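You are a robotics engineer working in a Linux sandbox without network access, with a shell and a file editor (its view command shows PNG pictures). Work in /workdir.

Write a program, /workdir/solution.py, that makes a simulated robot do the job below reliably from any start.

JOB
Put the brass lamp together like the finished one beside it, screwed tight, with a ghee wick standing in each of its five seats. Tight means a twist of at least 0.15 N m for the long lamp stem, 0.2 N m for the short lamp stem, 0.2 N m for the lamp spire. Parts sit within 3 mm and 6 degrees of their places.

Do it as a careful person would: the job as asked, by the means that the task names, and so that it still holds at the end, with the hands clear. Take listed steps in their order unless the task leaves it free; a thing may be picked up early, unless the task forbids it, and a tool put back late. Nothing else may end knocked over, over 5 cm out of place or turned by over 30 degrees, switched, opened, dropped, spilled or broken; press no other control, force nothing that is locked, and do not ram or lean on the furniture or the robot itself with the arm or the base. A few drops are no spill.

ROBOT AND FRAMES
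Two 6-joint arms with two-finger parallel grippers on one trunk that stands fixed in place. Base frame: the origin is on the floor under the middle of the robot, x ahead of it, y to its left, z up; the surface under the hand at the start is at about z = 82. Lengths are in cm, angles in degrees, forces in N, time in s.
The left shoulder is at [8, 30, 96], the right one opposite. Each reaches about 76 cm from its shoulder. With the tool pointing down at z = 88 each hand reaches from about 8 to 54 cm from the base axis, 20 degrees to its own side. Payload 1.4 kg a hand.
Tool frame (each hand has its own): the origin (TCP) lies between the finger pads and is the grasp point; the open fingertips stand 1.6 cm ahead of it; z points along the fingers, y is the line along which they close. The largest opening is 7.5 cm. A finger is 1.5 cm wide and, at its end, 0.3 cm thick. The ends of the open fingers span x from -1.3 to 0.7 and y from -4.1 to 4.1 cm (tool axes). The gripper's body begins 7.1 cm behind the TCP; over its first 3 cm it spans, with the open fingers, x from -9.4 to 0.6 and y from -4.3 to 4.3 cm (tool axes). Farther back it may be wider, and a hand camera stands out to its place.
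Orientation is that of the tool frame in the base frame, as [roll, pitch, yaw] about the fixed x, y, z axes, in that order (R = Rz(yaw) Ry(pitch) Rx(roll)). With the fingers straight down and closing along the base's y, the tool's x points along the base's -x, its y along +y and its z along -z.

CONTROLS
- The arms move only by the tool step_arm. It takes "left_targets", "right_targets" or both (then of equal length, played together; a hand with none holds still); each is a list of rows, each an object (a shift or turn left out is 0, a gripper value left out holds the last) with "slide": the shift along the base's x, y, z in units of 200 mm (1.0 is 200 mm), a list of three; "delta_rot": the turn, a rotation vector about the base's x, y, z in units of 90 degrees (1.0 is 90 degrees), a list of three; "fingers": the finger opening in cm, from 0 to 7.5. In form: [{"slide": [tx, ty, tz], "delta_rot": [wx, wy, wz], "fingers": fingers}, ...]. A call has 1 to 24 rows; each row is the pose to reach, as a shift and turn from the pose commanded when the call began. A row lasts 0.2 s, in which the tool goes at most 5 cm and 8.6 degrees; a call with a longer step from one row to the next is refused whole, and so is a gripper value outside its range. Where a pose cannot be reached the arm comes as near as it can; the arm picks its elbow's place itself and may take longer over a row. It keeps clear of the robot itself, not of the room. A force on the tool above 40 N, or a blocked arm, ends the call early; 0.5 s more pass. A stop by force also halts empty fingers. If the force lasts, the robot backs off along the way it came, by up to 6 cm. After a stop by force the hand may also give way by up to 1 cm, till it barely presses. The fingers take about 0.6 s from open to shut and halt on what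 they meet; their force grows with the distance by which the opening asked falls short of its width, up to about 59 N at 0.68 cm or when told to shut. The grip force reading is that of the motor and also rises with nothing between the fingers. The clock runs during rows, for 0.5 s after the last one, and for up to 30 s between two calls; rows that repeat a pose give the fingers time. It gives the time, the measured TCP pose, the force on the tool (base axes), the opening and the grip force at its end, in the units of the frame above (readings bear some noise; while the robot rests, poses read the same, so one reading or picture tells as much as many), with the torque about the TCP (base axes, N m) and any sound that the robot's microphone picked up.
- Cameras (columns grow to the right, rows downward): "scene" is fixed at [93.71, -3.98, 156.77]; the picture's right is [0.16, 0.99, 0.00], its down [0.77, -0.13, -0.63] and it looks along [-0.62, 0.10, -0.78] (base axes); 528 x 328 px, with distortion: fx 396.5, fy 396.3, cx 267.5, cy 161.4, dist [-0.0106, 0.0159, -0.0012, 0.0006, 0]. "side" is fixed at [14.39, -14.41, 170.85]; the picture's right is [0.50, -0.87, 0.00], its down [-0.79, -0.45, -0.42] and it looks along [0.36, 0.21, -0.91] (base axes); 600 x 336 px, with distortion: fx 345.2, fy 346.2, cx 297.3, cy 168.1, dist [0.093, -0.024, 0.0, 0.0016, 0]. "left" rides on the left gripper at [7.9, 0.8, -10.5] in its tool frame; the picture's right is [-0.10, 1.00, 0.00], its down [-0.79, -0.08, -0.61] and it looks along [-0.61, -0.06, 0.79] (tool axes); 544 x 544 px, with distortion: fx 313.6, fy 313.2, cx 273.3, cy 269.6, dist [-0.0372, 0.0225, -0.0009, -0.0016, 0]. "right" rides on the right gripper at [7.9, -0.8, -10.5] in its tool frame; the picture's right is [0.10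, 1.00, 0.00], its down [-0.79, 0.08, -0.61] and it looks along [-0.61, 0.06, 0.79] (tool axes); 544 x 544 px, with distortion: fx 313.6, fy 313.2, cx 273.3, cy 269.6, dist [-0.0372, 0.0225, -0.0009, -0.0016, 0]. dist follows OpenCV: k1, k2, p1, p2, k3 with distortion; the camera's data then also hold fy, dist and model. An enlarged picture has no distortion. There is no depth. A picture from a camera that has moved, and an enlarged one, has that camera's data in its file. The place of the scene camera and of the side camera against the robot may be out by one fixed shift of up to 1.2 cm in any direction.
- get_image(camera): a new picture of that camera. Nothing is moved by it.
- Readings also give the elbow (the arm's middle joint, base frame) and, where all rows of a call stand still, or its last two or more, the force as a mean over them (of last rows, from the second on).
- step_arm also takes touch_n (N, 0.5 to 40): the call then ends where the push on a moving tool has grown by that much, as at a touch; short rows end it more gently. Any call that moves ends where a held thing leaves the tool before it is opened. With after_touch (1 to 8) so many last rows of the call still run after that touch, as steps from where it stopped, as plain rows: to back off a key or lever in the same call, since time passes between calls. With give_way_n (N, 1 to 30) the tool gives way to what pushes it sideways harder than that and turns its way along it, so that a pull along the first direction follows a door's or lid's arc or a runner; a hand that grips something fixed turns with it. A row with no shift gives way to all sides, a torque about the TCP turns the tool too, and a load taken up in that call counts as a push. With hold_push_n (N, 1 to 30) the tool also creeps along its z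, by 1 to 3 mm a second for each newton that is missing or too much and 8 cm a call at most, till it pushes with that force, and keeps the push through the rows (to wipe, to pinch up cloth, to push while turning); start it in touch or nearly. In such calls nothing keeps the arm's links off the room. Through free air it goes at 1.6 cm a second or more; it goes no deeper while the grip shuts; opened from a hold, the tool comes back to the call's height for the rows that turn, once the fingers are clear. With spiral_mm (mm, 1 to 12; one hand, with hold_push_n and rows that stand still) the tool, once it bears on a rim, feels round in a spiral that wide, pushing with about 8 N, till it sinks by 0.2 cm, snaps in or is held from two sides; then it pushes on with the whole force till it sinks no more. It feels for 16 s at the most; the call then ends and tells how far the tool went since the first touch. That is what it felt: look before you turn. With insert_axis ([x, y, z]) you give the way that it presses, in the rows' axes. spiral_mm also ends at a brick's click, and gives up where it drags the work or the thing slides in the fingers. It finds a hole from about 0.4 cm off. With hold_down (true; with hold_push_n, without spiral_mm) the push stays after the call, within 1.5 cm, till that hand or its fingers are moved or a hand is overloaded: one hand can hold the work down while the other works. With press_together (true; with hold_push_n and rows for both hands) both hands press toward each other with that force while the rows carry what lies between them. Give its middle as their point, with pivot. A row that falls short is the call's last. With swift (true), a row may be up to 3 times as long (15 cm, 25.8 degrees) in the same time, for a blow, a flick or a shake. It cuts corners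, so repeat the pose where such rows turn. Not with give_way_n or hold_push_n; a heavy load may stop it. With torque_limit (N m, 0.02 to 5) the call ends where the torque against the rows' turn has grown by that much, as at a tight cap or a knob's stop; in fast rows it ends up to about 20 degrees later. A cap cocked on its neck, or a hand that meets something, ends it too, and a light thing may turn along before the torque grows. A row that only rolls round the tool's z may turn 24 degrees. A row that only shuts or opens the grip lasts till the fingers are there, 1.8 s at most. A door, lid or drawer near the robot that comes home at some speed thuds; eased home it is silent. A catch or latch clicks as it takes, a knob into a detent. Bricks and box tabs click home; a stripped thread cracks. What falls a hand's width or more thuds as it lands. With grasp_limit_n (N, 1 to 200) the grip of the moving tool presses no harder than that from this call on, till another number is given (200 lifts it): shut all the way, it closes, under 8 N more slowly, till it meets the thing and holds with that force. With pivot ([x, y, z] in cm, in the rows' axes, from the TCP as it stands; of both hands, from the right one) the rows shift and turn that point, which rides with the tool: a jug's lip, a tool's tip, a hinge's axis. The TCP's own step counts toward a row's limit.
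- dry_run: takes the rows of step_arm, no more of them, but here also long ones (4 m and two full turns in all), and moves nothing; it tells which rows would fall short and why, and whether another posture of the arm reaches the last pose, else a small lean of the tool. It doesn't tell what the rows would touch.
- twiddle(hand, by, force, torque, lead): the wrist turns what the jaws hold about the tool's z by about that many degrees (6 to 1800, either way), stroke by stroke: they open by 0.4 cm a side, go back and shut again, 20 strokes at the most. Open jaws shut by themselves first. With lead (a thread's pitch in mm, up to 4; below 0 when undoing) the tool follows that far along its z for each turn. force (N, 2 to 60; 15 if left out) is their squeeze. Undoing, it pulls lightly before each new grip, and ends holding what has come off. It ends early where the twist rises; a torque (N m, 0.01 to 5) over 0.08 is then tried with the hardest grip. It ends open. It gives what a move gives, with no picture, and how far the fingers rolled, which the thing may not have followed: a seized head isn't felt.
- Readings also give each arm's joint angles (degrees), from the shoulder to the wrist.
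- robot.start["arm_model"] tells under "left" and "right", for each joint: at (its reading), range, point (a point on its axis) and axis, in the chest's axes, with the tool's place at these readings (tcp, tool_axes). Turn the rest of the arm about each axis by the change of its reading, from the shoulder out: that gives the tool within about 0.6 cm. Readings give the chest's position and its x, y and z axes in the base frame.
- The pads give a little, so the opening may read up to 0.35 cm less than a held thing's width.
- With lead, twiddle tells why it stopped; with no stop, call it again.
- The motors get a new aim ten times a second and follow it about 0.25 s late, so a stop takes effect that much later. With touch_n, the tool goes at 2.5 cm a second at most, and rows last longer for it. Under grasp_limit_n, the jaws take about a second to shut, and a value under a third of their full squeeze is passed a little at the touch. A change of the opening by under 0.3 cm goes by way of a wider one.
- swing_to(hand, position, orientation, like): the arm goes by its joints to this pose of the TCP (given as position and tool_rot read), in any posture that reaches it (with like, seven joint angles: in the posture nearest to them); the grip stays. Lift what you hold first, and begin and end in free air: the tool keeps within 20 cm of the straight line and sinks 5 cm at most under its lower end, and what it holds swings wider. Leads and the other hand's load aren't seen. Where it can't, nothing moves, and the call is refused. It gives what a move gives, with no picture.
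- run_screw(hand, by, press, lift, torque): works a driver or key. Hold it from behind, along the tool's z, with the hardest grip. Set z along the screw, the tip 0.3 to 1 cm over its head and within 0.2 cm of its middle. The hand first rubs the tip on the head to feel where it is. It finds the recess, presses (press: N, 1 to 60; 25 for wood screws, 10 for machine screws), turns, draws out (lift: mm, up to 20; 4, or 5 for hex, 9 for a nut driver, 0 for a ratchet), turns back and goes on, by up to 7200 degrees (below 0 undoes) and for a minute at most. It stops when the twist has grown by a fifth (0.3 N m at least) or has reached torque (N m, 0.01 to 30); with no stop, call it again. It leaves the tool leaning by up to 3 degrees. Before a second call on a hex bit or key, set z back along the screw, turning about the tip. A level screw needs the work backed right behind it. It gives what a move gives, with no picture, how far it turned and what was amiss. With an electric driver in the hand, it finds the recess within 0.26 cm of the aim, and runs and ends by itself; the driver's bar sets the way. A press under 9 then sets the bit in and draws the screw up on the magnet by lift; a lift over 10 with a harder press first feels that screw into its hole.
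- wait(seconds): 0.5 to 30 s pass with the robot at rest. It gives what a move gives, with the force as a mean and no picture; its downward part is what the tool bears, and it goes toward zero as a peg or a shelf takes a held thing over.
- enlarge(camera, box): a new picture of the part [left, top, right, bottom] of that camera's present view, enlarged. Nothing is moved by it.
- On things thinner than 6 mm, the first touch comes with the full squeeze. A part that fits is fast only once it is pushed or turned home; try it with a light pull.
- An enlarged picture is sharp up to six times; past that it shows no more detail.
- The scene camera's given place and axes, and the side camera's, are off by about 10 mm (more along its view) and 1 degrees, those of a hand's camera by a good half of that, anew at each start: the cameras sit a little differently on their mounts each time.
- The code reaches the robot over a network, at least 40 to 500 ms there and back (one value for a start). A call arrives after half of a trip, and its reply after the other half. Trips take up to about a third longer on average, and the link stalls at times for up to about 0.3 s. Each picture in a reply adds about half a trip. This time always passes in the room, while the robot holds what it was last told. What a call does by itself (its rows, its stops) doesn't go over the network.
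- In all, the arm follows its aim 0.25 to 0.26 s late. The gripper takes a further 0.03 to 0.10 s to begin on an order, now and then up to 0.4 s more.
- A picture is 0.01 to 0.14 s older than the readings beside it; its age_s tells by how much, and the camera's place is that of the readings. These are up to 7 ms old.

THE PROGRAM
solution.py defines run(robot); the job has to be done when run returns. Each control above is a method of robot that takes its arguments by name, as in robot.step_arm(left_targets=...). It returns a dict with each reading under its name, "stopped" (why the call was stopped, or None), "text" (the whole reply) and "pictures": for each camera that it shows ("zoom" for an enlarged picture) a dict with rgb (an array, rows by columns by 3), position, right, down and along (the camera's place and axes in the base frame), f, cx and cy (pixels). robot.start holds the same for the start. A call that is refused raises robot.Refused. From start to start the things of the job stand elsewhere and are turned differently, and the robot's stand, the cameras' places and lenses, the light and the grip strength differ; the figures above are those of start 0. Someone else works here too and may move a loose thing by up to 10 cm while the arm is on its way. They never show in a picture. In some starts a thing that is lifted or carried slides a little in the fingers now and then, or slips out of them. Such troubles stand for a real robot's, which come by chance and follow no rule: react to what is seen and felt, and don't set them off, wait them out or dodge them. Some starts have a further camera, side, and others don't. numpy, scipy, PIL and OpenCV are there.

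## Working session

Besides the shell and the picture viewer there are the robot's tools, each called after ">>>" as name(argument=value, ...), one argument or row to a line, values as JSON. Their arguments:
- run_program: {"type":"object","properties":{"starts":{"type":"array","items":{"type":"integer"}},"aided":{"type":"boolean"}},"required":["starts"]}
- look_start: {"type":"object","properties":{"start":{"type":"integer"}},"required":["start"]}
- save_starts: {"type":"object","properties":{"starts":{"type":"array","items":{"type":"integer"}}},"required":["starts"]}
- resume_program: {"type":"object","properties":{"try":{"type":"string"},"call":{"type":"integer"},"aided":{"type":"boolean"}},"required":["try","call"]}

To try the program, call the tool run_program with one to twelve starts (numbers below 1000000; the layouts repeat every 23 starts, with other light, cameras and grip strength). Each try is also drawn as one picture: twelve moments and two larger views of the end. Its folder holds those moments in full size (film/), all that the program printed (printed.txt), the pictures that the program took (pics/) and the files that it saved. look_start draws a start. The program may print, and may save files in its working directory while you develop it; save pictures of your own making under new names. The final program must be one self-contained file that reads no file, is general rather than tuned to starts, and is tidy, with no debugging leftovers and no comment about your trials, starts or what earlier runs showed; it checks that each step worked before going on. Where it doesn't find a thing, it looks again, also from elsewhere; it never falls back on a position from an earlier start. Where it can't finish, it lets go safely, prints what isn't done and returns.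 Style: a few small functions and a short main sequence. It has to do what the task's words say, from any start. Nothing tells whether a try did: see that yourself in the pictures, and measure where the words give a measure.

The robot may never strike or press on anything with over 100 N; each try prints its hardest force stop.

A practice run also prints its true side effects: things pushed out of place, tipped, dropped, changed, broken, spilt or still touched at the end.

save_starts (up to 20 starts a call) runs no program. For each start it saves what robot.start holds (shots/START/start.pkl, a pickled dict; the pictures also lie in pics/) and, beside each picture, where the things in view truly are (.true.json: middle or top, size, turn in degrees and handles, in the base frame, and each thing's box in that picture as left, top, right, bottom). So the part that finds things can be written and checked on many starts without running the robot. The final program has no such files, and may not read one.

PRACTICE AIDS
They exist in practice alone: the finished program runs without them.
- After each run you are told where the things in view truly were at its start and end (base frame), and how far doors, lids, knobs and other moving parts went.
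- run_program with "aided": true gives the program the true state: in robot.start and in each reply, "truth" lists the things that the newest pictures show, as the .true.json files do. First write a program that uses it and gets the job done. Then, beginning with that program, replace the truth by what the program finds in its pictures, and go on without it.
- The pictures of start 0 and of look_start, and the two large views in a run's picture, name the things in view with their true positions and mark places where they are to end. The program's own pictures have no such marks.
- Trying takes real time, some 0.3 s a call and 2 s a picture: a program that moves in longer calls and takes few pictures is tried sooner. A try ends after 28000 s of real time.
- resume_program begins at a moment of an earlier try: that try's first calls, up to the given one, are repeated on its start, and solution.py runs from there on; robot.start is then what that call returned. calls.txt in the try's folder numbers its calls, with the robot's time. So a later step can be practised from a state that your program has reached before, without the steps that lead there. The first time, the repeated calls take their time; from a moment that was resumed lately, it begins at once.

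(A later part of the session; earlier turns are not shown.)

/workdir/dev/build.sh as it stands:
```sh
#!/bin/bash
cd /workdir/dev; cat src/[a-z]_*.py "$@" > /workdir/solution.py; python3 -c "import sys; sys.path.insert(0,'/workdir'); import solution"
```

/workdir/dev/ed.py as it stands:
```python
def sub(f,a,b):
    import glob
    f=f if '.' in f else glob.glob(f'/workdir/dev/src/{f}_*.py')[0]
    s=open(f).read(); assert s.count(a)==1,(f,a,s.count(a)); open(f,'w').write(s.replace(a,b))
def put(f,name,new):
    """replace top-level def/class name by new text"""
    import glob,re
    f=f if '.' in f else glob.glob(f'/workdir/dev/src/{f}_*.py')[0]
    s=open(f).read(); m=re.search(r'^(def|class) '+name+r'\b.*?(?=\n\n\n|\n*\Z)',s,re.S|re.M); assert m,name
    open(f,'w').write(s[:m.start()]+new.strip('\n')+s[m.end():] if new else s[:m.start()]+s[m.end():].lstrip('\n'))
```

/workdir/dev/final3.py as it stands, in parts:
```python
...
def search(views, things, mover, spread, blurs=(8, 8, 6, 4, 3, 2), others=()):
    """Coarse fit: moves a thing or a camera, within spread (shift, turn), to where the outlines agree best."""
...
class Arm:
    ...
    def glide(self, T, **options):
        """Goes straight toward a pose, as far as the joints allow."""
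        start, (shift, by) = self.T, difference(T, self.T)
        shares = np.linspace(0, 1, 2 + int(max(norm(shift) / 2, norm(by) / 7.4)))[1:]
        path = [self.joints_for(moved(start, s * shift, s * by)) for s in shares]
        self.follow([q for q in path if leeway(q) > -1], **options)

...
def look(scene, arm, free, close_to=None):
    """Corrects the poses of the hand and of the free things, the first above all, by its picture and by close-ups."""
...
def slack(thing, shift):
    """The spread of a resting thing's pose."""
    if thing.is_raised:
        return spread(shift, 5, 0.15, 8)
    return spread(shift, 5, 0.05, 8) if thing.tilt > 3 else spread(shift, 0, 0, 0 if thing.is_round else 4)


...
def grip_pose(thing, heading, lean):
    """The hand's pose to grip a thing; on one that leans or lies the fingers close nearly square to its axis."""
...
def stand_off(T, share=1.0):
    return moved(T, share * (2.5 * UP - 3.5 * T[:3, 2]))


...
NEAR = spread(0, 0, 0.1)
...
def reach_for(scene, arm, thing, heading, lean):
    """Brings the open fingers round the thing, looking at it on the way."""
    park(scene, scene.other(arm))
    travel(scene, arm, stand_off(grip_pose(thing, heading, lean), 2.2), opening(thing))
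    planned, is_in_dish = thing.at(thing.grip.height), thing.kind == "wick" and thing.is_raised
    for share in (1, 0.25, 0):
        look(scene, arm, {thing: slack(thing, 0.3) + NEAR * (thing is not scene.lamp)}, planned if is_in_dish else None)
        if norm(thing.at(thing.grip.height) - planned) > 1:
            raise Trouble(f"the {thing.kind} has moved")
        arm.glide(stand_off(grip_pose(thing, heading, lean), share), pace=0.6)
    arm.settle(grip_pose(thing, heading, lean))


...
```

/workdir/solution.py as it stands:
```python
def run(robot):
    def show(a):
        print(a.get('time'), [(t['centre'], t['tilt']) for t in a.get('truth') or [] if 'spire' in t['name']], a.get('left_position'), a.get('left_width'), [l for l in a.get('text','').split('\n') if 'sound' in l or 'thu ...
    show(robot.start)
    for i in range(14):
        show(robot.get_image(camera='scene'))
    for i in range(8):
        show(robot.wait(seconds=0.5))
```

```bash
cd /workdir/dev; cp final3.py ../solution.py; cd ../runs; ls -la */rec.pkl | awk '{print $5,$9}' | tr '\n' ' '; echo; cat > ../dev/t41.py <<'EOF'
import glob,re
for f in sorted(glob.glob('/workdir/runs/*/log.txt')):
    L=open(f).read().split('\n')
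    for i,l in enumerate(L):
        if 'TROUBLE' in l and ('left the tool' in l or 'slipped' in l):
            c=[x for x in L[:i] if 'carry_out' in x and 'TROUBLE' not in x]
            if not c: continue
            c=c[-1]; kind=re.search(r'carry_out (.*?) (left|right)',c).group(1)
            p=[x for x in L[:i] if ' look ' in x and '| '+kind[:5] in x][-1]
            after=[x for x in L[i:] if x.strip().startswith(kind[:5])][:5 if kind=='wick' else 1]
            st=re.findall(r"'(\w+)'",l)
            print(f.split('/')[-2],l.split()[0],kind,re.search(r'row \d+|slipped',l).group(0),[s for s in st if s in('pick_up','put_down','fit_on','travel','lower_in')],'from',re.search(r'd[\d.]+ (\[.*?\])',p).group(1),c[c.index(' to '):],'->',[re.search(r'(\[.*?\]) (tilt\d+)',a).groups() for a in after if kind!='wick' or 'tilt0' not in a])
EOF
python3 ../dev/t41.py | sed -E 's/ +/ /g'
```

```text
6775387 009_start14/rec.pkl 64321 010_start14/rec.pkl 742323 011_start14/rec.pkl 983858 012_start14/rec.pkl 10576484 013_start24/rec.pkl 10945957 013_start26/rec.pkl 10295940 013_start27/rec.pkl 1432331 013_start28/rec.pkl 10929180 013_start29/rec.pkl 10977149 013_start32/rec.pkl 10332426 013_start35/rec.pkl 10614964 013_start39/rec.pkl 10607400 013_start40/rec.pkl 10782014 013_start42/rec.pkl 10735449 013_start44/rec.pkl 10732737 013_start45/rec.pkl 132695 015_start20/rec.pkl 1730338 016_start20/rec.pkl 8487253 019_start52/rec.pkl 8404498 019_start55/rec.pkl 27923617 019_start63/rec.pkl 8494756 019_start73/rec.pkl 19773732 026_start101/rec.pkl 8508162 033_start109/rec.pkl 8168809 033_start110/rec.pkl 8677864 033_start148/rec.pkl 8509247 033_start207/rec.pkl 142644132 035_start215/rec.pkl 
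018_start59 [856] wick row 5 ['fit_on'] from [41.83 33.53 99.72] to [43.78 35.65 99.18] tilt0 -> []
018_start67 [47] long stem row 7 ['put_down', 'travel'] from [ 59.44 -15.09 82.9 ] to [ 36.87 -21.94 82. ] tilt0 -> [('[ 58.49 -15.09 82.9 ]', 'tilt0')]
019_start53 [927] wick row 1 [] from [41.05 -0.8 82.9 ] to [51.92 13.63 99.22] tilt0 -> []
020_start81 [93] long stem row 1 ['put_down', 'travel'] from [ 48.44 -17.45 84.23] to [43.48 -8.2 82.9 ] tilt0 -> [('[ 48.8 -17.18 84.1 ]', 'tilt95')]
020_start85 [881] wick row 3 ['pick_up'] from [ 50.26 -11. 82.69] to [41.1 -2.55 82.9 ] tilt0 -> []
020_start91 [587] wick row 17 ['fit_on', 'travel'] from [ 41.95 -18.85 83. ] to [51.71 19.34 99.22] tilt0 -> [('[ 30.94 -12.27 83.6 ]', 'tilt118'), ('[ 46.86 19.08 100.87]', 'tilt117')]
020_start91 [655] wick row 8 ['put_down', 'travel'] from [ 48.21 18.07 101.38] to [33.2 13.7 83.53] tilt117 -> [('[ 30.88 -12.28 83.64]', 'tilt118')]
020_start91 [730] wick row 8 ['put_down', 'travel'] from [ 51.87 21.45 101.73] to [52.67 20.76 99.22] tilt0 -> []
021_start100 [454] spire row 1 ['fit_on', 'travel'] from [36.42 -0.75 82. ] to [ 53.75 16.78 101.78] tilt0 -> [('[36.58 -1.19 82. ]', 'tilt0')]
021_start94 [185] collar row 4 ['put_down', 'travel'] from [ 51.32 -13.38 83. ] to [ 48.52 -15.26 82.9 ] tilt0 -> [('[ 48.62 -15.29 82.9 ]', 'tilt0')]
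021_start94 [279] short stem row 10 ['fit_on', 'travel'] from [44.82 -5.63 83.02] to [38.54 19.09 94.34] tilt0 -> []
023_start65 [711] wick row 14 ['fit_on', 'travel'] from [42.72 24.5 82.86] to [46.92 41.62 99.22] tilt0 -> [('[51.64 27.81 83.07]', 'tilt90')]
023_start66 [191] collar row 16 ['fit_on', 'travel'] from [46.2 -4.84 83. ] to [53.61 28.19 92.22] tilt0 -> []
025_start101 [73] long stem row 11 ['fit_on', 'travel'] from [45.21 -0.2 82.91] to [57.44 23.85 85.8 ] tilt0 -> [('[45.42 -0.55 82.9 ]', 'tilt0')]
025_start101 [286] collar row 12 ['fit_on', 'travel'] from [54.82 -8.4 83.04] to [55.25 22.28 92.22] tilt0 -> []
025_start114 [996] wick row 4 ['pick_up'] from [33.99 -2.45 82.99] to [50.58 10.51 99.22] tilt0 -> []
027_start119 [75] long stem slipped ['pick_up'] from [40.63 -9.34 82.93] to [49.53 18.67 85.8 ] tilt0 -> [('[40.42 -9.27 82.9 ]', 'tilt0')]
027_start119 [566] spire slipped ['pick_up'] from [43. 1.5 82.91] to [ 51.65 18.82 101.78] tilt0 -> [('[42.97 1.57 82.9 ]', 'tilt0')]
027_start119 [567] spire row 3 [] from [43. 1.5 82.91] to [ 51.65 18.82 101.78] tilt0 -> [('[42.97 1.57 82.9 ]', 'tilt0')]
027_start121 [274] collar row 6 ['put_down', 'travel'] from [ 55.16 -12.43 83.05] to [48.21 -9.33 82.9 ] tilt0 -> [('[ 54.9 -12.35 82.9 ]', 'tilt0')]
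027_start130 [446] short stem row 8 ['fit_on', 'travel'] from [44.68 18.75 82.12] to [54.82 17.15 94.34] tilt0 -> [('[45.03 18.72 82. ]', 'tilt0')]
032_start140 [302] short stem slipped ['pick_up'] from [45.4 -5.23 82.99] to [38.7 20.63 94.34] tilt0 -> [('[45.33 -5.55 82.9 ]', 'tilt0')]
```

```bash
cd /workdir/dev; grep -h "passed its limit" ../runs/023_start51/log.txt | cut -c1-420; python3 - <<'EOF'
from ed import *
sub('h','    for share in (1, 0.25, 0):\n        look(scene, arm, {thing: slack(thing, 0.3) + NEAR','    for share, pace in ((1, 0.6), (0.25, 0.6), (0, 0.1)):\n        look(scene, arm, {thing: slack(thing, 0.3) + NEAR')
sub('h','arm.glide(stand_off(grip_pose(thing, heading, lean), share), pace=0.6)','arm.glide(stand_off(grip_pose(thing, heading, lean), share), pace=pace)')
EOF
./build.sh; cp ../solution.py final4.py; diff final3.py final4.py
```

```text
[11] TROUBLE the left arm did not get there: stopped in row 8 (left hand): the force on the tool passed its limit at 40 N (the readings are from after the stop); the commanded pose is now the measured one ['attempt', 'assemble', 'survey', 'park', 'travel', 'follow', 'send']
1491c1491
<     for share in (1, 0.25, 0):
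---
>     for share, pace in ((1, 0.6), (0.25, 0.6), (0, 0.1)):
1495c1495
<         arm.glide(stand_off(grip_pose(thing, heading, lean), share), pace=0.6)
---
>         arm.glide(stand_off(grip_pose(thing, heading, lean), share), pace=pace)
```

>>> run_program(
  starts=[216,217,218,219,220,221],
)

```text
start 216: the program ran to its end; ended at 1714 s after 963 calls; force stops 0; side effects: none; picture: runs/037_start216/film.png
truly, at the start (base frame, cm): lamp foot middle [54.7, 23.3, 84.2], turned 128.0 degrees; lamp collar middle [52.5, -9.0, 83.6], turned -90.0 degrees; oil dish middle [55.9, 2.8, 84.2], turned -70.0 degrees; ghee wick middle [40.9, 19.4, 83.6], turned -98.0 degrees; ghee wick middle [34.9, 6.0, 83.1], turned 91.0 degrees; ghee wick middle [34.7, -0.8, 83.6], turned -51.0 degrees; ghee wick middle [41.0, -9.1, 84.5], turned -62.0 degrees; ghee wick middle [42.4, -16.9, 82.8], turned -26.0 degrees; long lamp stem middle [61.5, -9.8, 87.7], turned -90.0 degrees; short lamp stem middle [40.1, 28.0, 86.3], turned -175.0 degrees; lamp spire middle [42.5, 7.9, 86.4], turned -96.0 degrees; finished brass lamp middle [49.5, 43.2, 95.1], turned -115.0 degrees; onion middle [53.0, -48.0, 85.9], turned -90.0 degrees; ginger root middle [46.0, -54.0, 83.4], turned -10.0 degrees; garlic bulb middle [56.0, -55.0, 84.6], turned -50.0 degrees; lamp board middle [51.5, -1.0, 82.4], turned -90.0 degrees
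truly, at the end (base frame, cm): lamp foot middle [54.7, 23.5, 84.2], turned 47.0 degrees; lamp collar middle [54.7, 23.6, 93.0], turned 12.0 degrees; oil dish middle [54.1, 24.1, 99.8], turned -131.0 degrees; ghee wick middle [59.3, 23.0, 100.8], turned -163.0 degrees; ghee wick middle [50.8, 21.3, 100.8], turned -138.0 degrees; ghee wick middle [56.5, 27.8, 100.8], turned -25.0 degrees; ghee wick middle [51.1, 26.7, 100.8], turned -55.0 degrees; ghee wick middle [55.7, 19.1, 100.8], turned -55.0 degrees; long lamp stem middle [54.7, 23.5, 90.1], turned -120.0 degrees; short lamp stem middle [54.7, 23.5, 98.0], turned -107.0 degrees; lamp spire middle [54.7, 23.5, 104.6], turned 170.0 degrees; finished brass lamp middle [49.5, 43.2, 95.1], turned -115.0 degrees; onion middle [53.0, -48.0, 85.9], turned -90.0 degrees; ginger root middle [46.0, -54.0, 83.4], turned -10.0 degrees; lamp board middle [51.5, -1.0, 82.4], turned -90.0 degrees
truly, parts that move: right burner knob turns from 0 (shut) to 180 (open) degrees: 0 at the start, 0 to 0 on the way, 0 at the end; left store cupboard door turns from 0 (shut) to 108 (open) degrees: 0 at the start, 0 to 0 on the way, 0 at the end; lighter button slides from 0 (shut) to 14 (open) mm: -0 at the start, -0 to -0 on the way, -0 at the end; left burner knob turns from 0 (shut) to 180 (open) degrees: 0 at the start, 0 to 0 on the way, 0 at the end; right store cupboard door turns from 0 (shut) to 108 (open) degrees: 0 at the start, 0 to 0 on the way, 0 at the end
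The long stem is tight, at a twist of 0.39 N m.
The short stem is tight, at a twist of 0.47 N m.
The spire is tight, at a twist of 0.52 N m.
The lamp is put together and its wicks are set.

start 217: the program ran to its end; ended at 2117 s after 1095 calls; force stops 0; side effects: none; picture: runs/037_start217/film.png
truly, at the start (base frame, cm): lamp foot middle [54.8, 21.3, 84.2], turned -101.0 degrees; lamp collar middle [51.4, -12.2, 83.6], turned -89.0 degrees; oil dish middle [52.2, 2.0, 84.2], turned 5.0 degrees; ghee wick middle [37.1, 6.7, 84.5], turned -138.0 degrees; ghee wick middle [30.2, 8.8, 83.6], turned -33.0 degrees; ghee wick middle [29.6, -7.5, 83.6], turned 84.0 degrees; ghee wick middle [39.6, -8.3, 84.5], turned 69.0 degrees; ghee wick middle [36.6, -23.4, 83.6], turned 41.0 degrees; long lamp stem middle [60.4, -12.8, 87.7], turned -89.0 degrees; short lamp stem middle [29.7, -14.8, 86.3], turned 157.0 degrees; lamp spire middle [43.6, 26.8, 85.5], turned 97.0 degrees; finished brass lamp middle [51.2, 39.7, 95.1], turned -78.0 degrees; lamp board middle [50.2, -4.2, 82.4], turned -89.0 degrees; garlic bulb middle [51.0, -60.0, 84.6], turned -50.0 degrees; left burner knob middle [71.6, 37.0, 87.3], turned to 0.0 degrees (shut 0.0, open 180.0); milk pan middle [70.0, -34.0, 86.9], turned -110.0 degrees
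truly, at the end (base frame, cm): lamp foot middle [55.3, 20.1, 84.2], turned 3.0 degrees; lamp collar middle [55.3, 20.0, 93.0], turned -139.0 degrees; oil dish middle [54.7, 20.5, 99.8], turned -132.0 degrees; ghee wick middle [56.3, 15.5, 100.8], turned 68.0 degrees; ghee wick middle [57.3, 24.2, 100.8], turned -5.0 degrees; ghee wick middle [59.8, 19.5, 100.8], turned 23.0 degrees; ghee wick middle [52.0, 23.1, 100.8], turned 81.0 degrees; ghee wick middle [51.4, 17.7, 100.8], turned 120.0 degrees; long lamp stem middle [55.3, 20.1, 90.1], turned 92.0 degrees; short lamp stem middle [55.3, 20.1, 98.0], turned 113.0 degrees; lamp spire middle [55.3, 20.1, 104.6], turned -90.0 degrees; finished brass lamp middle [51.2, 39.7, 95.1], turned -78.0 degrees; lamp board middle [50.2, -4.2, 82.4], turned -89.0 degrees
truly, parts that move: left burner knob turns from 0 (shut) to 180 (open) degrees: 0 at the start, 0 to 0 on the way, 0 at the end; right store cupboard door turns from 0 (shut) to 108 (open) degrees: 0 at the start, 0 to 0 on the way, 0 at the end; right burner knob turns from 0 (shut) to 180 (open) degrees: 0 at the start, 0 to 0 on the way, 0 at the end; left store cupboard door turns from 0 (shut) to 108 (open) degrees: 0 at the start, 0 to 0 on the way, 0 at the end; lighter button slides from 0 (shut) to 14 (open) mm: -0 at the start, -0 to -0 on the way, -0 at the end
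The long stem is tight, at a twist of 0.39 N m.
The short stem is tight, at a twist of 0.48 N m.
The spire is tight, at a twist of 0.48 N m.
Trouble: the fingers did not close on the wick
The lamp is put together and its wicks are set.

start 218: the program ran to its end; ended at 2208 s after 1109 calls; force stops 0; side effects: none; picture: runs/037_start218/film.png
truly, at the start (base frame, cm): lamp foot middle [56.4, 14.1, 84.2], turned 176.0 degrees; lamp collar middle [52.5, -19.0, 83.6], turned -90.0 degrees; oil dish middle [55.9, -7.2, 84.2], turned -70.0 degrees; ghee wick middle [40.5, 17.4, 83.6], turned -153.0 degrees; ghee wick middle [43.0, 1.3, 84.5], turned -76.0 degrees; ghee wick middle [43.1, -9.6, 84.5], turned -9.0 degrees; ghee wick middle [33.7, -16.6, 83.6], turned 76.0 degrees; ghee wick middle [40.0, -21.0, 84.5], turned -90.0 degrees; long lamp stem middle [61.5, -19.8, 87.7], turned -90.0 degrees; short lamp stem middle [46.1, 21.0, 86.3], turned 175.0 degrees; lamp spire middle [46.2, 14.2, 85.5], turned 72.0 degrees; lamp board middle [51.5, -11.0, 82.4], turned -90.0 degrees; finished brass lamp middle [53.9, 33.3, 95.1], turned -92.0 degrees; onion middle [53.0, -58.0, 85.9], turned -90.0 degrees; ginger root middle [46.0, -64.0, 83.4], turned -10.0 degrees; milk pan middle [75.0, -39.0, 86.9], turned -110.0 degrees
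truly, at the end (base frame, cm): lamp foot middle [53.9, 13.3, 84.2], turned -39.0 degrees; lamp collar middle [53.9, 13.3, 93.0], turned -96.0 degrees; oil dish middle [54.3, 13.8, 99.8], turned 148.0 degrees; ghee wick middle [56.3, 17.1, 100.8], turned -164.0 degrees; ghee wick middle [51.0, 16.8, 100.8], turned -89.0 degrees; ghee wick middle [49.6, 11.5, 100.8], turned 58.0 degrees; ghee wick middle [58.4, 12.1, 100.8], turned 42.0 degrees; ghee wick middle [54.3, 8.7, 100.8], turned -26.0 degrees; long lamp stem middle [53.9, 13.3, 90.1], turned 107.0 degrees; short lamp stem middle [53.9, 13.3, 98.0], turned 104.0 degrees; lamp spire middle [53.9, 13.3, 104.6], turned -86.0 degrees; finished brass lamp middle [53.9, 33.3, 95.1], turned -92.0 degrees; lamp board middle [51.5, -11.0, 82.4], turned -90.0 degrees; onion middle [53.0, -58.0, 85.9], turned -90.0 degrees
truly, parts that move: right burner knob turns from 0 (shut) to 180 (open) degrees: 0 at the start, 0 to 0 on the way, 0 at the end; left store cupboard door turns from 0 (shut) to 108 (open) degrees: 0 at the start, 0 to 0 on the way, 0 at the end; right store cupboard door turns from 0 (shut) to 108 (open) degrees: 0 at the start, 0 to 0 on the way, 0 at the end; lighter button slides from 0 (shut) to 14 (open) mm: -0 at the start, -0 to -0 on the way, -0 at the end; left burner knob turns from 0 (shut) to 180 (open) degrees: 0 at the start, 0 to 0 on the way, 0 at the end; right pot cupboard door turns from 0 (shut) to 108 (open) degrees: 0 at the start, 0 to 0 on the way, 0 at the end
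The long stem is tight, at a twist of 0.39 N m.
The short stem is tight, at a twist of 0.45 N m.
The spire is tight, at a twist of 0.45 N m.
The lamp is put together and its wicks are set.

start 219: the program ran to its end; ended at 2233 s after 1040 calls; force stops 0; side effects: none; picture: runs/037_start219/film.png
truly, at the start (base frame, cm): lamp foot middle [46.8, 23.8, 84.2], turned 4.0 degrees; lamp collar middle [53.3, -8.1, 83.6], turned -93.0 degrees; oil dish middle [57.1, 3.5, 84.2], turned -73.0 degrees; ghee wick middle [35.0, 13.9, 83.6], turned -126.0 degrees; ghee wick middle [40.1, 7.7, 84.5], turned -57.0 degrees; ghee wick middle [34.8, 3.6, 83.6], turned -42.0 degrees; ghee wick middle [35.4, -8.2, 82.8], turned -154.0 degrees; ghee wick middle [38.5, -16.4, 83.6], turned 18.0 degrees; long lamp stem middle [44.3, -23.0, 83.6], turned -163.0 degrees; short lamp stem middle [37.0, 21.8, 86.3], turned 16.0 degrees; lamp spire middle [58.0, 20.7, 85.5], turned -96.0 degrees; finished brass lamp middle [56.2, 43.3, 95.1], turned -56.0 degrees; onion middle [53.0, -48.0, 85.9], turned -90.0 degrees; ginger root middle [46.0, -54.0, 83.4], turned -10.0 degrees; garlic bulb middle [56.0, -55.0, 84.6], turned -50.0 degrees; lamp board middle [52.6, -0.1, 82.4], turned -93.0 degrees
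truly, at the end (base frame, cm): lamp foot middle [47.3, 23.3, 84.2], turned 64.0 degrees; lamp collar middle [47.3, 23.3, 93.0], turned 134.0 degrees; oil dish middle [48.0, 23.3, 99.8], turned 92.0 degrees; ghee wick middle [43.9, 20.4, 100.8], turned -74.0 degrees; ghee wick middle [43.6, 25.8, 100.8], turned -56.0 degrees; ghee wick middle [48.7, 27.6, 100.8], turned -17.0 degrees; ghee wick middle [49.0, 18.9, 100.8], turned -106.0 degrees; ghee wick middle [51.9, 23.3, 100.8], turned -64.0 degrees; long lamp stem middle [47.3, 23.3, 90.1], turned 97.0 degrees; short lamp stem middle [47.3, 23.3, 98.0], turned -129.0 degrees; lamp spire middle [47.3, 23.3, 104.6], turned 54.0 degrees; finished brass lamp middle [56.2, 43.3, 95.1], turned -56.0 degrees; onion middle [53.0, -48.0, 85.9], turned -90.0 degrees; ginger root middle [46.0, -54.0, 83.4], turned -10.0 degrees; lamp board middle [52.6, -0.1, 82.4], turned -93.0 degrees
truly, parts that move: right burner knob turns from 0 (shut) to 180 (open) degrees: 0 at the start, 0 to 0 on the way, 0 at the end; lighter button slides from 0 (shut) to 14 (open) mm: -0 at the start, -0 to -0 on the way, -0 at the end; left burner knob turns from 0 (shut) to 180 (open) degrees: 0 at the start, 0 to 0 on the way, 0 at the end; left store cupboard door turns from 0 (shut) to 108 (open) degrees: 0 at the start, 0 to 0 on the way, 0 at the end; right store cupboard door turns from 0 (shut) to 108 (open) degrees: 0 at the start, 0 to 0 on the way, 0 at the end
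The long stem is tight, at a twist of 0.44 N m.
The short stem is tight, at a twist of 0.42 N m.
The spire is tight, at a twist of 0.57 N m.
Trouble: the wick has moved
Trouble: the fingers did not close on the wick
The lamp is put together and its wicks are set.

start 220: the program ran to its end; ended at 1711 s after 881 calls; force stops 0; side effects: none; picture: runs/037_start220/film.png
truly, at the start (base frame, cm): lamp foot middle [46.2, 28.0, 84.2], turned -179.0 degrees; lamp collar middle [47.5, -9.0, 83.6], turned -90.0 degrees; oil dish middle [50.9, 2.8, 84.2], turned -70.0 degrees; ghee wick middle [30.5, 16.4, 83.6], turned 30.0 degrees; ghee wick middle [33.1, 7.6, 84.5], turned -33.0 degrees; ghee wick middle [29.3, -0.4, 83.6], turned -5.0 degrees; ghee wick middle [33.3, -7.3, 84.5], turned -105.0 degrees; ghee wick middle [36.8, -16.4, 82.8], turned 169.0 degrees; long lamp stem middle [56.5, -9.8, 87.7], turned -90.0 degrees; short lamp stem middle [36.1, 19.7, 86.3], turned 177.0 degrees; lamp spire middle [36.4, 13.9, 85.5], turned -98.0 degrees; onion middle [48.0, -48.0, 85.9], turned -90.0 degrees; finished brass lamp middle [51.7, 50.1, 95.1], turned -62.0 degrees; ginger root middle [41.0, -54.0, 83.4], turned -10.0 degrees; garlic bulb middle [51.0, -55.0, 84.6], turned -50.0 degrees; lamp board middle [46.5, -1.0, 82.4], turned -90.0 degrees
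truly, at the end (base frame, cm): lamp foot middle [47.1, 28.7, 84.2], turned 74.0 degrees; lamp collar middle [47.0, 28.7, 93.0], turned -10.0 degrees; oil dish middle [47.7, 28.6, 99.8], turned 92.0 degrees; ghee wick middle [51.7, 28.6, 100.8], turned -40.0 degrees; ghee wick middle [43.3, 31.2, 100.8], turned -25.0 degrees; ghee wick middle [48.4, 33.0, 100.8], turned 26.0 degrees; ghee wick middle [43.4, 25.8, 100.8], turned -24.0 degrees; ghee wick middle [48.6, 24.3, 100.8], turned -53.0 degrees; long lamp stem middle [47.1, 28.7, 90.1], turned -180.0 degrees; short lamp stem middle [47.1, 28.7, 98.0], turned -86.0 degrees; lamp spire middle [47.1, 28.7, 104.6], turned 62.0 degrees; onion middle [48.0, -48.0, 85.9], turned -90.0 degrees; finished brass lamp middle [51.7, 50.1, 95.1], turned -62.0 degrees; ginger root middle [41.0, -54.0, 83.4], turned -10.0 degrees; lamp board middle [46.5, -1.0, 82.4], turned -90.0 degrees; garlic bulb middle [51.0, -55.0, 84.6], turned -50.0 degrees
truly, parts that move: right burner knob turns from 0 (shut) to 180 (open) degrees: 0 at the start, 0 to 0 on the way, 0 at the end; left burner knob turns from 0 (shut) to 180 (open) degrees: 0 at the start, 0 to 0 on the way, 0 at the end; lighter button slides from 0 (shut) to 14 (open) mm: -0 at the start, -0 to -0 on the way, -0 at the end; left store cupboard door turns from 0 (shut) to 108 (open) degrees: 0 at the start, 0 to 0 on the way, 0 at the end; right store cupboard door turns from 0 (shut) to 108 (open) degrees: 0 at the start, 0 to 0 on the way, 0 at the end
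The long stem is tight, at a twist of 0.48 N m.
The short stem is tight, at a twist of 0.48 N m.
The spire is tight, at a twist of 0.51 N m.
The lamp is put together and its wicks are set.

start 221: the program ran to its end; ended at 1881 s after 979 calls; force stops 0; side effects: none; picture: runs/037_start221/film.png
truly, at the start (base frame, cm): lamp foot middle [46.4, 16.7, 84.2], turned -87.0 degrees; lamp collar middle [53.9, -14.8, 83.6], turned -3.0 degrees; oil dish middle [63.6, 2.5, 84.2], turned -97.0 degrees; ghee wick middle [42.7, 5.4, 84.5], turned 71.0 degrees; ghee wick middle [41.0, -0.4, 83.6], turned -159.0 degrees; ghee wick middle [44.0, -4.7, 84.5], turned 100.0 degrees; ghee wick middle [40.4, -9.1, 83.6], turned -13.0 degrees; ghee wick middle [47.0, -25.7, 83.6], turned -50.0 degrees; long lamp stem middle [48.2, 3.4, 87.7], turned -128.0 degrees; short lamp stem middle [60.7, 17.4, 86.3], turned -6.0 degrees; lamp spire middle [60.5, -10.2, 86.4], turned 89.0 degrees; finished brass lamp middle [58.9, 35.7, 95.1], turned -115.0 degrees; onion middle [58.0, -53.0, 85.9], turned -90.0 degrees; lamp board middle [56.5, -6.0, 82.4], turned -90.0 degrees; ginger root middle [51.0, -59.0, 83.4], turned -10.0 degrees; garlic bulb middle [61.0, -60.0, 84.6], turned -50.0 degrees
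truly, at the end (base frame, cm): lamp foot middle [47.2, 16.6, 84.2], turned 92.0 degrees; lamp collar middle [47.2, 16.6, 93.0], turned 11.0 degrees; oil dish middle [47.6, 17.1, 99.8], turned 147.0 degrees; ghee wick middle [47.5, 12.0, 100.8], turned 67.0 degrees; ghee wick middle [49.8, 20.4, 100.8], turned -145.0 degrees; ghee wick middle [44.4, 20.2, 100.8], turned 92.0 degrees; ghee wick middle [51.6, 15.4, 100.8], turned -108.0 degrees; ghee wick middle [43.1, 14.9, 100.8], turned 29.0 degrees; long lamp stem middle [47.2, 16.6, 90.1], turned 66.0 degrees; short lamp stem middle [47.2, 16.6, 98.0], turned -51.0 degrees; lamp spire middle [47.2, 16.6, 104.6], turned -20.0 degrees; finished brass lamp middle [58.9, 35.7, 95.1], turned -115.0 degrees; lamp board middle [56.5, -6.0, 82.4], turned -90.0 degrees; onion middle [58.0, -53.0, 85.9], turned -90.0 degrees
truly, parts that move: right burner knob turns from 0 (shut) to 180 (open) degrees: 0 at the start, 0 to 0 on the way, 0 at the end; lighter button slides from 0 (shut) to 14 (open) mm: -0 at the start, -0 to -0 on the way, -0 at the end; left burner knob turns from 0 (shut) to 180 (open) degrees: 0 at the start, 0 to 0 on the way, 0 at the end; left store cupboard door turns from 0 (shut) to 108 (open) degrees: 0 at the start, 0 to 0 on the way, 0 at the end; right store cupboard door turns from 0 (shut) to 108 (open) degrees: 0 at the start, 0 to 0 on the way, 0 at the end
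The long stem is tight, at a twist of 0.45 N m.
The short stem is tight, at a twist of 0.50 N m.
The spire is tight, at a twist of 0.51 N m.
The lamp is put together and its wicks are set.
```

```bash
cd /workdir/runs; for r in 037_start217 037_start219; do awk '$4=="enlarge"{c++; if(c==9) print FILENAME, $1-8; next} {c=0}' $r/calls.txt; ls $r/pics | wc -l; ls $r/pics | tail -3; done; grep -h "did not close" 0[2-3]*/log.txt | cut -c1-100; grep -l "did not close" 0[2-3]*/log.txt
```

```text
037_start217/calls.txt 1
037_start217/calls.txt 894
720
996_left.png
998_left.json
998_left.png
037_start219/calls.txt 1
037_start219/calls.txt 877
037_start219/calls.txt 934
706
998_zoom.png
999_zoom.json
999_zoom.png
[681] TROUBLE the fingers did not close on the wick ['attempt', 'assemble', 'set_wick', 'bring', 'ca
[743] TROUBLE the fingers did not close on the wick ['attempt', 'assemble', 'set_wick', 'bring', 'ca
[1007] TROUBLE the fingers did not close on the wick ['attempt', 'assemble', 'set_wick', 'bring', 'c
020_start63/log.txt
021_start107/log.txt
```

View /workdir/runs/037_start217/film.png

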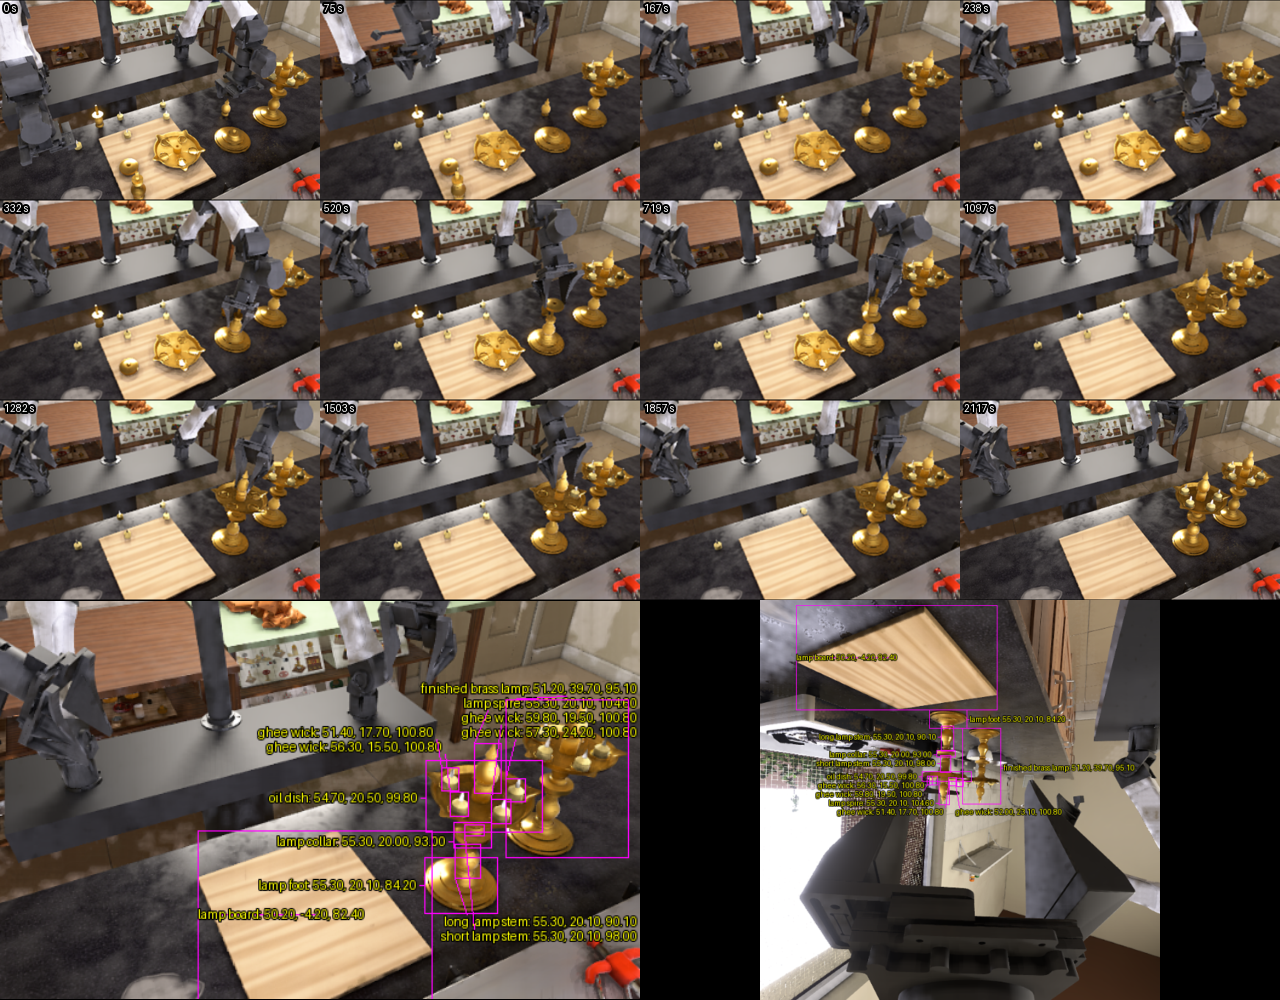

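```bash
cd /workdir/runs; sed -n 872,895p 037_start217/calls.txt | tr '\n' ';'; echo; sed -n 912,935p 037_start219/calls.txt | tr '\n' ';'; echo; ls 037_start217/pics | grep png | awk -F_ '$1+0>=874 && $1+0<=893' | tr '\n' ' '; ls 037_start219/pics | grep png | awk -F_ '$1+0>=914 && $1+0<=933' | tr '\n' ' '; echo; for f in 02[57]*/log.txt 03*/log.txt; do grep -h -- "-> grip w[012]\.[0-9]* f[0-9]\.[0-9] " $f; grep -h -- "-> grip w[012]\.[0-9]* f[12][0-9]\.[0-9] " $f; done | awk '{print $4,$5}' | sort -t f -k2 -n | tr '\n' ';'
```

```text
872 1625.2 s enlarge;873 1632.6 s step_arm;874 1633.6 s step_arm;875 1635.7 s step_arm;876 1635.9 s get_image;877 1636.1 s enlarge;878 1636.4 s enlarge;879 1649.5 s step_arm;880 1649.7 s get_image;881 1652.9 s step_arm;882 1653.0 s get_image;883 1655.5 s step_arm;884 1655.6 s get_image;885 1658.7 s step_arm;886 1659.6 s step_arm;887 1660.4 s step_arm;888 1662.5 s step_arm;889 1663.4 s step_arm;890 1664.4 s step_arm;891 1667.5 s step_arm;892 1671.0 s step_arm;893 1671.8 s step_arm;894 1672.0 s enlarge;895 1672.2 s enlarge;
912 1898.0 s step_arm;913 1898.3 s get_image;914 1901.3 s get_image;915 1901.8 s enlarge;916 1902.2 s enlarge;917 1935.3 s step_arm;918 1936.3 s step_arm;919 1939.2 s step_arm;920 1939.5 s get_image;921 1945.3 s step_arm;922 1945.6 s get_image;923 1950.0 s step_arm;924 1950.3 s get_image;925 1955.3 s step_arm;926 1956.2 s step_arm;927 1957.2 s step_arm;928 1959.6 s step_arm;929 1960.6 s step_arm;930 1961.8 s step_arm;931 1965.0 s step_arm;932 1967.9 s step_arm;933 1968.8 s step_arm;934 1969.1 s enlarge;935 1969.5 s enlarge;
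874_zoom.png 875_zoom.png 881_left.png 882_zoom.png 883_zoom.png 888_left.png 889_zoom.png 890_zoom.png 914_left.png 915_zoom.png 916_zoom.png 920_left.png 921_zoom.png 922_zoom.png 926_right.png 928_right.png 
w2.11 f3.3;w0.45 f3.8;w0.44 f4.1;w0.38 f4.3;w0.43 f4.7;w0.34 f5.0;w0.39 f5.0;w0.42 f5.0;w0.49 f5.0;w0.46 f5.3;w0.49 f5.3;w0.41 f5.5;w0.4 f5.6;w0.41 f5.6;w2.04 f5.6;w0.45 f5.7;w0.43 f5.9;w0.41 f6.1;w0.45 f6.1;w2.04 f6.1;w2.08 f6.2;w2.07 f6.3;w2.07 f6.4;w2.07 f6.6;w2.05 f6.7;w0.45 f6.8;w2.02 f6.8;w2.07 f6.8;w0.4 f6.9;w0.44 f6.9;w2.04 f7.0;w0.46 f7.3;w0.42 f7.4;w0.44 f7.4;w0.41 f7.5;w2.07 f7.5;w0.31 f7.6;w0.35 f7.6;w0.46 f7.6;w0.46 f7.6;w0.35 f7.8;w2.03 f7.8;w2.1 f8.1;w0.41 f8.2;w0.34 f8.4;w0.36 f8.4;w0.43 f8.4;w0.46 f8.4;w0.41 f8.5;w0.43 f8.5;w0.45 f8.5;w0.36 f8.6;w0.44 f8.6;w0.37 f8.7;w0.39 f8.7;w0.4 f8.7;w0.41 f8.7;w0.42 f8.7;w0.43 f8.7;w0.38 f8.8;w0.39 f8.8;w0.41 f8.8;w0.45 f8.8;w0.39 f8.9;w0.43 f8.9;w0.43 f8.9;w0.44 f8.9;w0.38 f9.0;w0.43 f9.0;w0.44 f9.0;w0.35 f9.2;w0.37 f9.2;w0.41 f9.2;w0.43 f9.2;w0.47 f9.2;w2.08 f9.2;w0.38 f9.3;w0.4 f9.3;w0.34 f9.4;w0.36 f9.4;w0.39 f9.4;w0.39 f9.4;w0.41 f9.4;w0.38 f9.5;w0.38 f9.5;w0.4 f9.6;w0.43 f9.6;w0.46 f9.6;w0.35 f9.7;w0.35 f9.7;w0.36 f9.7;w0.38 f9.7;w0.39 f9.7;w0.39 f9.7;w0.47 f9.7;w0.34 f9.8;w0.41 f9.8;w0.46 f9.8;w0.39 f9.9;w0.39 f10.0;w0.4 f10.1;w0.36 f10.2;w0.42 f10.2;w0.44 f10.2;w0.38 f10.3;w0.43 f10.4;w0.32 f10.5;w0.41 f10.9;w0.35 f11.1;w0.25 f13.0;w0.32 f17.1;w0.4 f17.1;w0.34 f17.5;w0.42 f17.5;w0.42 f17.5;w0.4 f17.7;w0.43 f17.7;w0.35 f18.3;w0.37 f18.7;w0.33 f18.8;w0.42 f19.2;w0.34 f19.3;w0.38 f19.5;w0.39 f19.6;w0.44 f20.4;w0.35 f22.1;w0.33 f22.2;w0.38 f22.6;
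```

```bash
cd /workdir/runs; ls 037_start217/pics | grep png | sort -n | awk -F_ '$1+0>=886 && $1+0<=915' | tr '\n' ' '; echo; ls 037_start219/pics | grep png | sort -n| awk -F_ '$1+0>=920 && $1+0<=950' | tr '\n' ' '
```

```text
888_left.png 889_zoom.png 890_zoom.png 899_left.png 900_zoom.png 901_zoom.png 910_left.png 911_zoom.png 912_zoom.png 
920_left.png 921_zoom.png 922_zoom.png 926_right.png 928_right.png 934_zoom.png 935_zoom.png 936_zoom.png 937_zoom.png 938_zoom.png 939_zoom.png 940_zoom.png 941_zoom.png 942_zoom.png 945_left.png 947_left.png 949_left.png 
```

```bash
cd /workdir/runs; cat > ../dev/t42.py <<'EOF'
import sys,glob,os,cv2,numpy as np
def pics(run,calls):
    P=sorted([p for p in glob.glob(f'/workdir/runs/{run}/pics/*.png') if int(os.path.basename(p).split('_')[0])>0],key=lambda p:int(os.path.basename(p).split('_')[0]))
    C=[int(l.split()[0]) for l in open(f'/workdir/runs/{run}/calls.txt') if l.split()[3] in('enlarge','get_image')]
    print(len(P),len(C)); d=dict(zip(C,P)); print([os.path.basename(d[c]) for c in calls])
    return [cv2.resize(cv2.imread(d[c]),(544,544)) for c in calls]
if __name__=='__main__':
    rows=[np.hstack(pics(a.split(':')[0],[int(x) for x in a.split(':')[1].split(',')])) for a in sys.argv[1:]]
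    cv2.imwrite('/workdir/pics/m42.png',np.vstack(rows))
EOF
python3 ../dev/t42.py 037_start217:880,882,884 037_start219:920,922,924
```

```text
356 356
['935_left.png', '937_left.png', '939_left.png']
349 349
['979_right.png', '981_right.png', '983_right.png']
```

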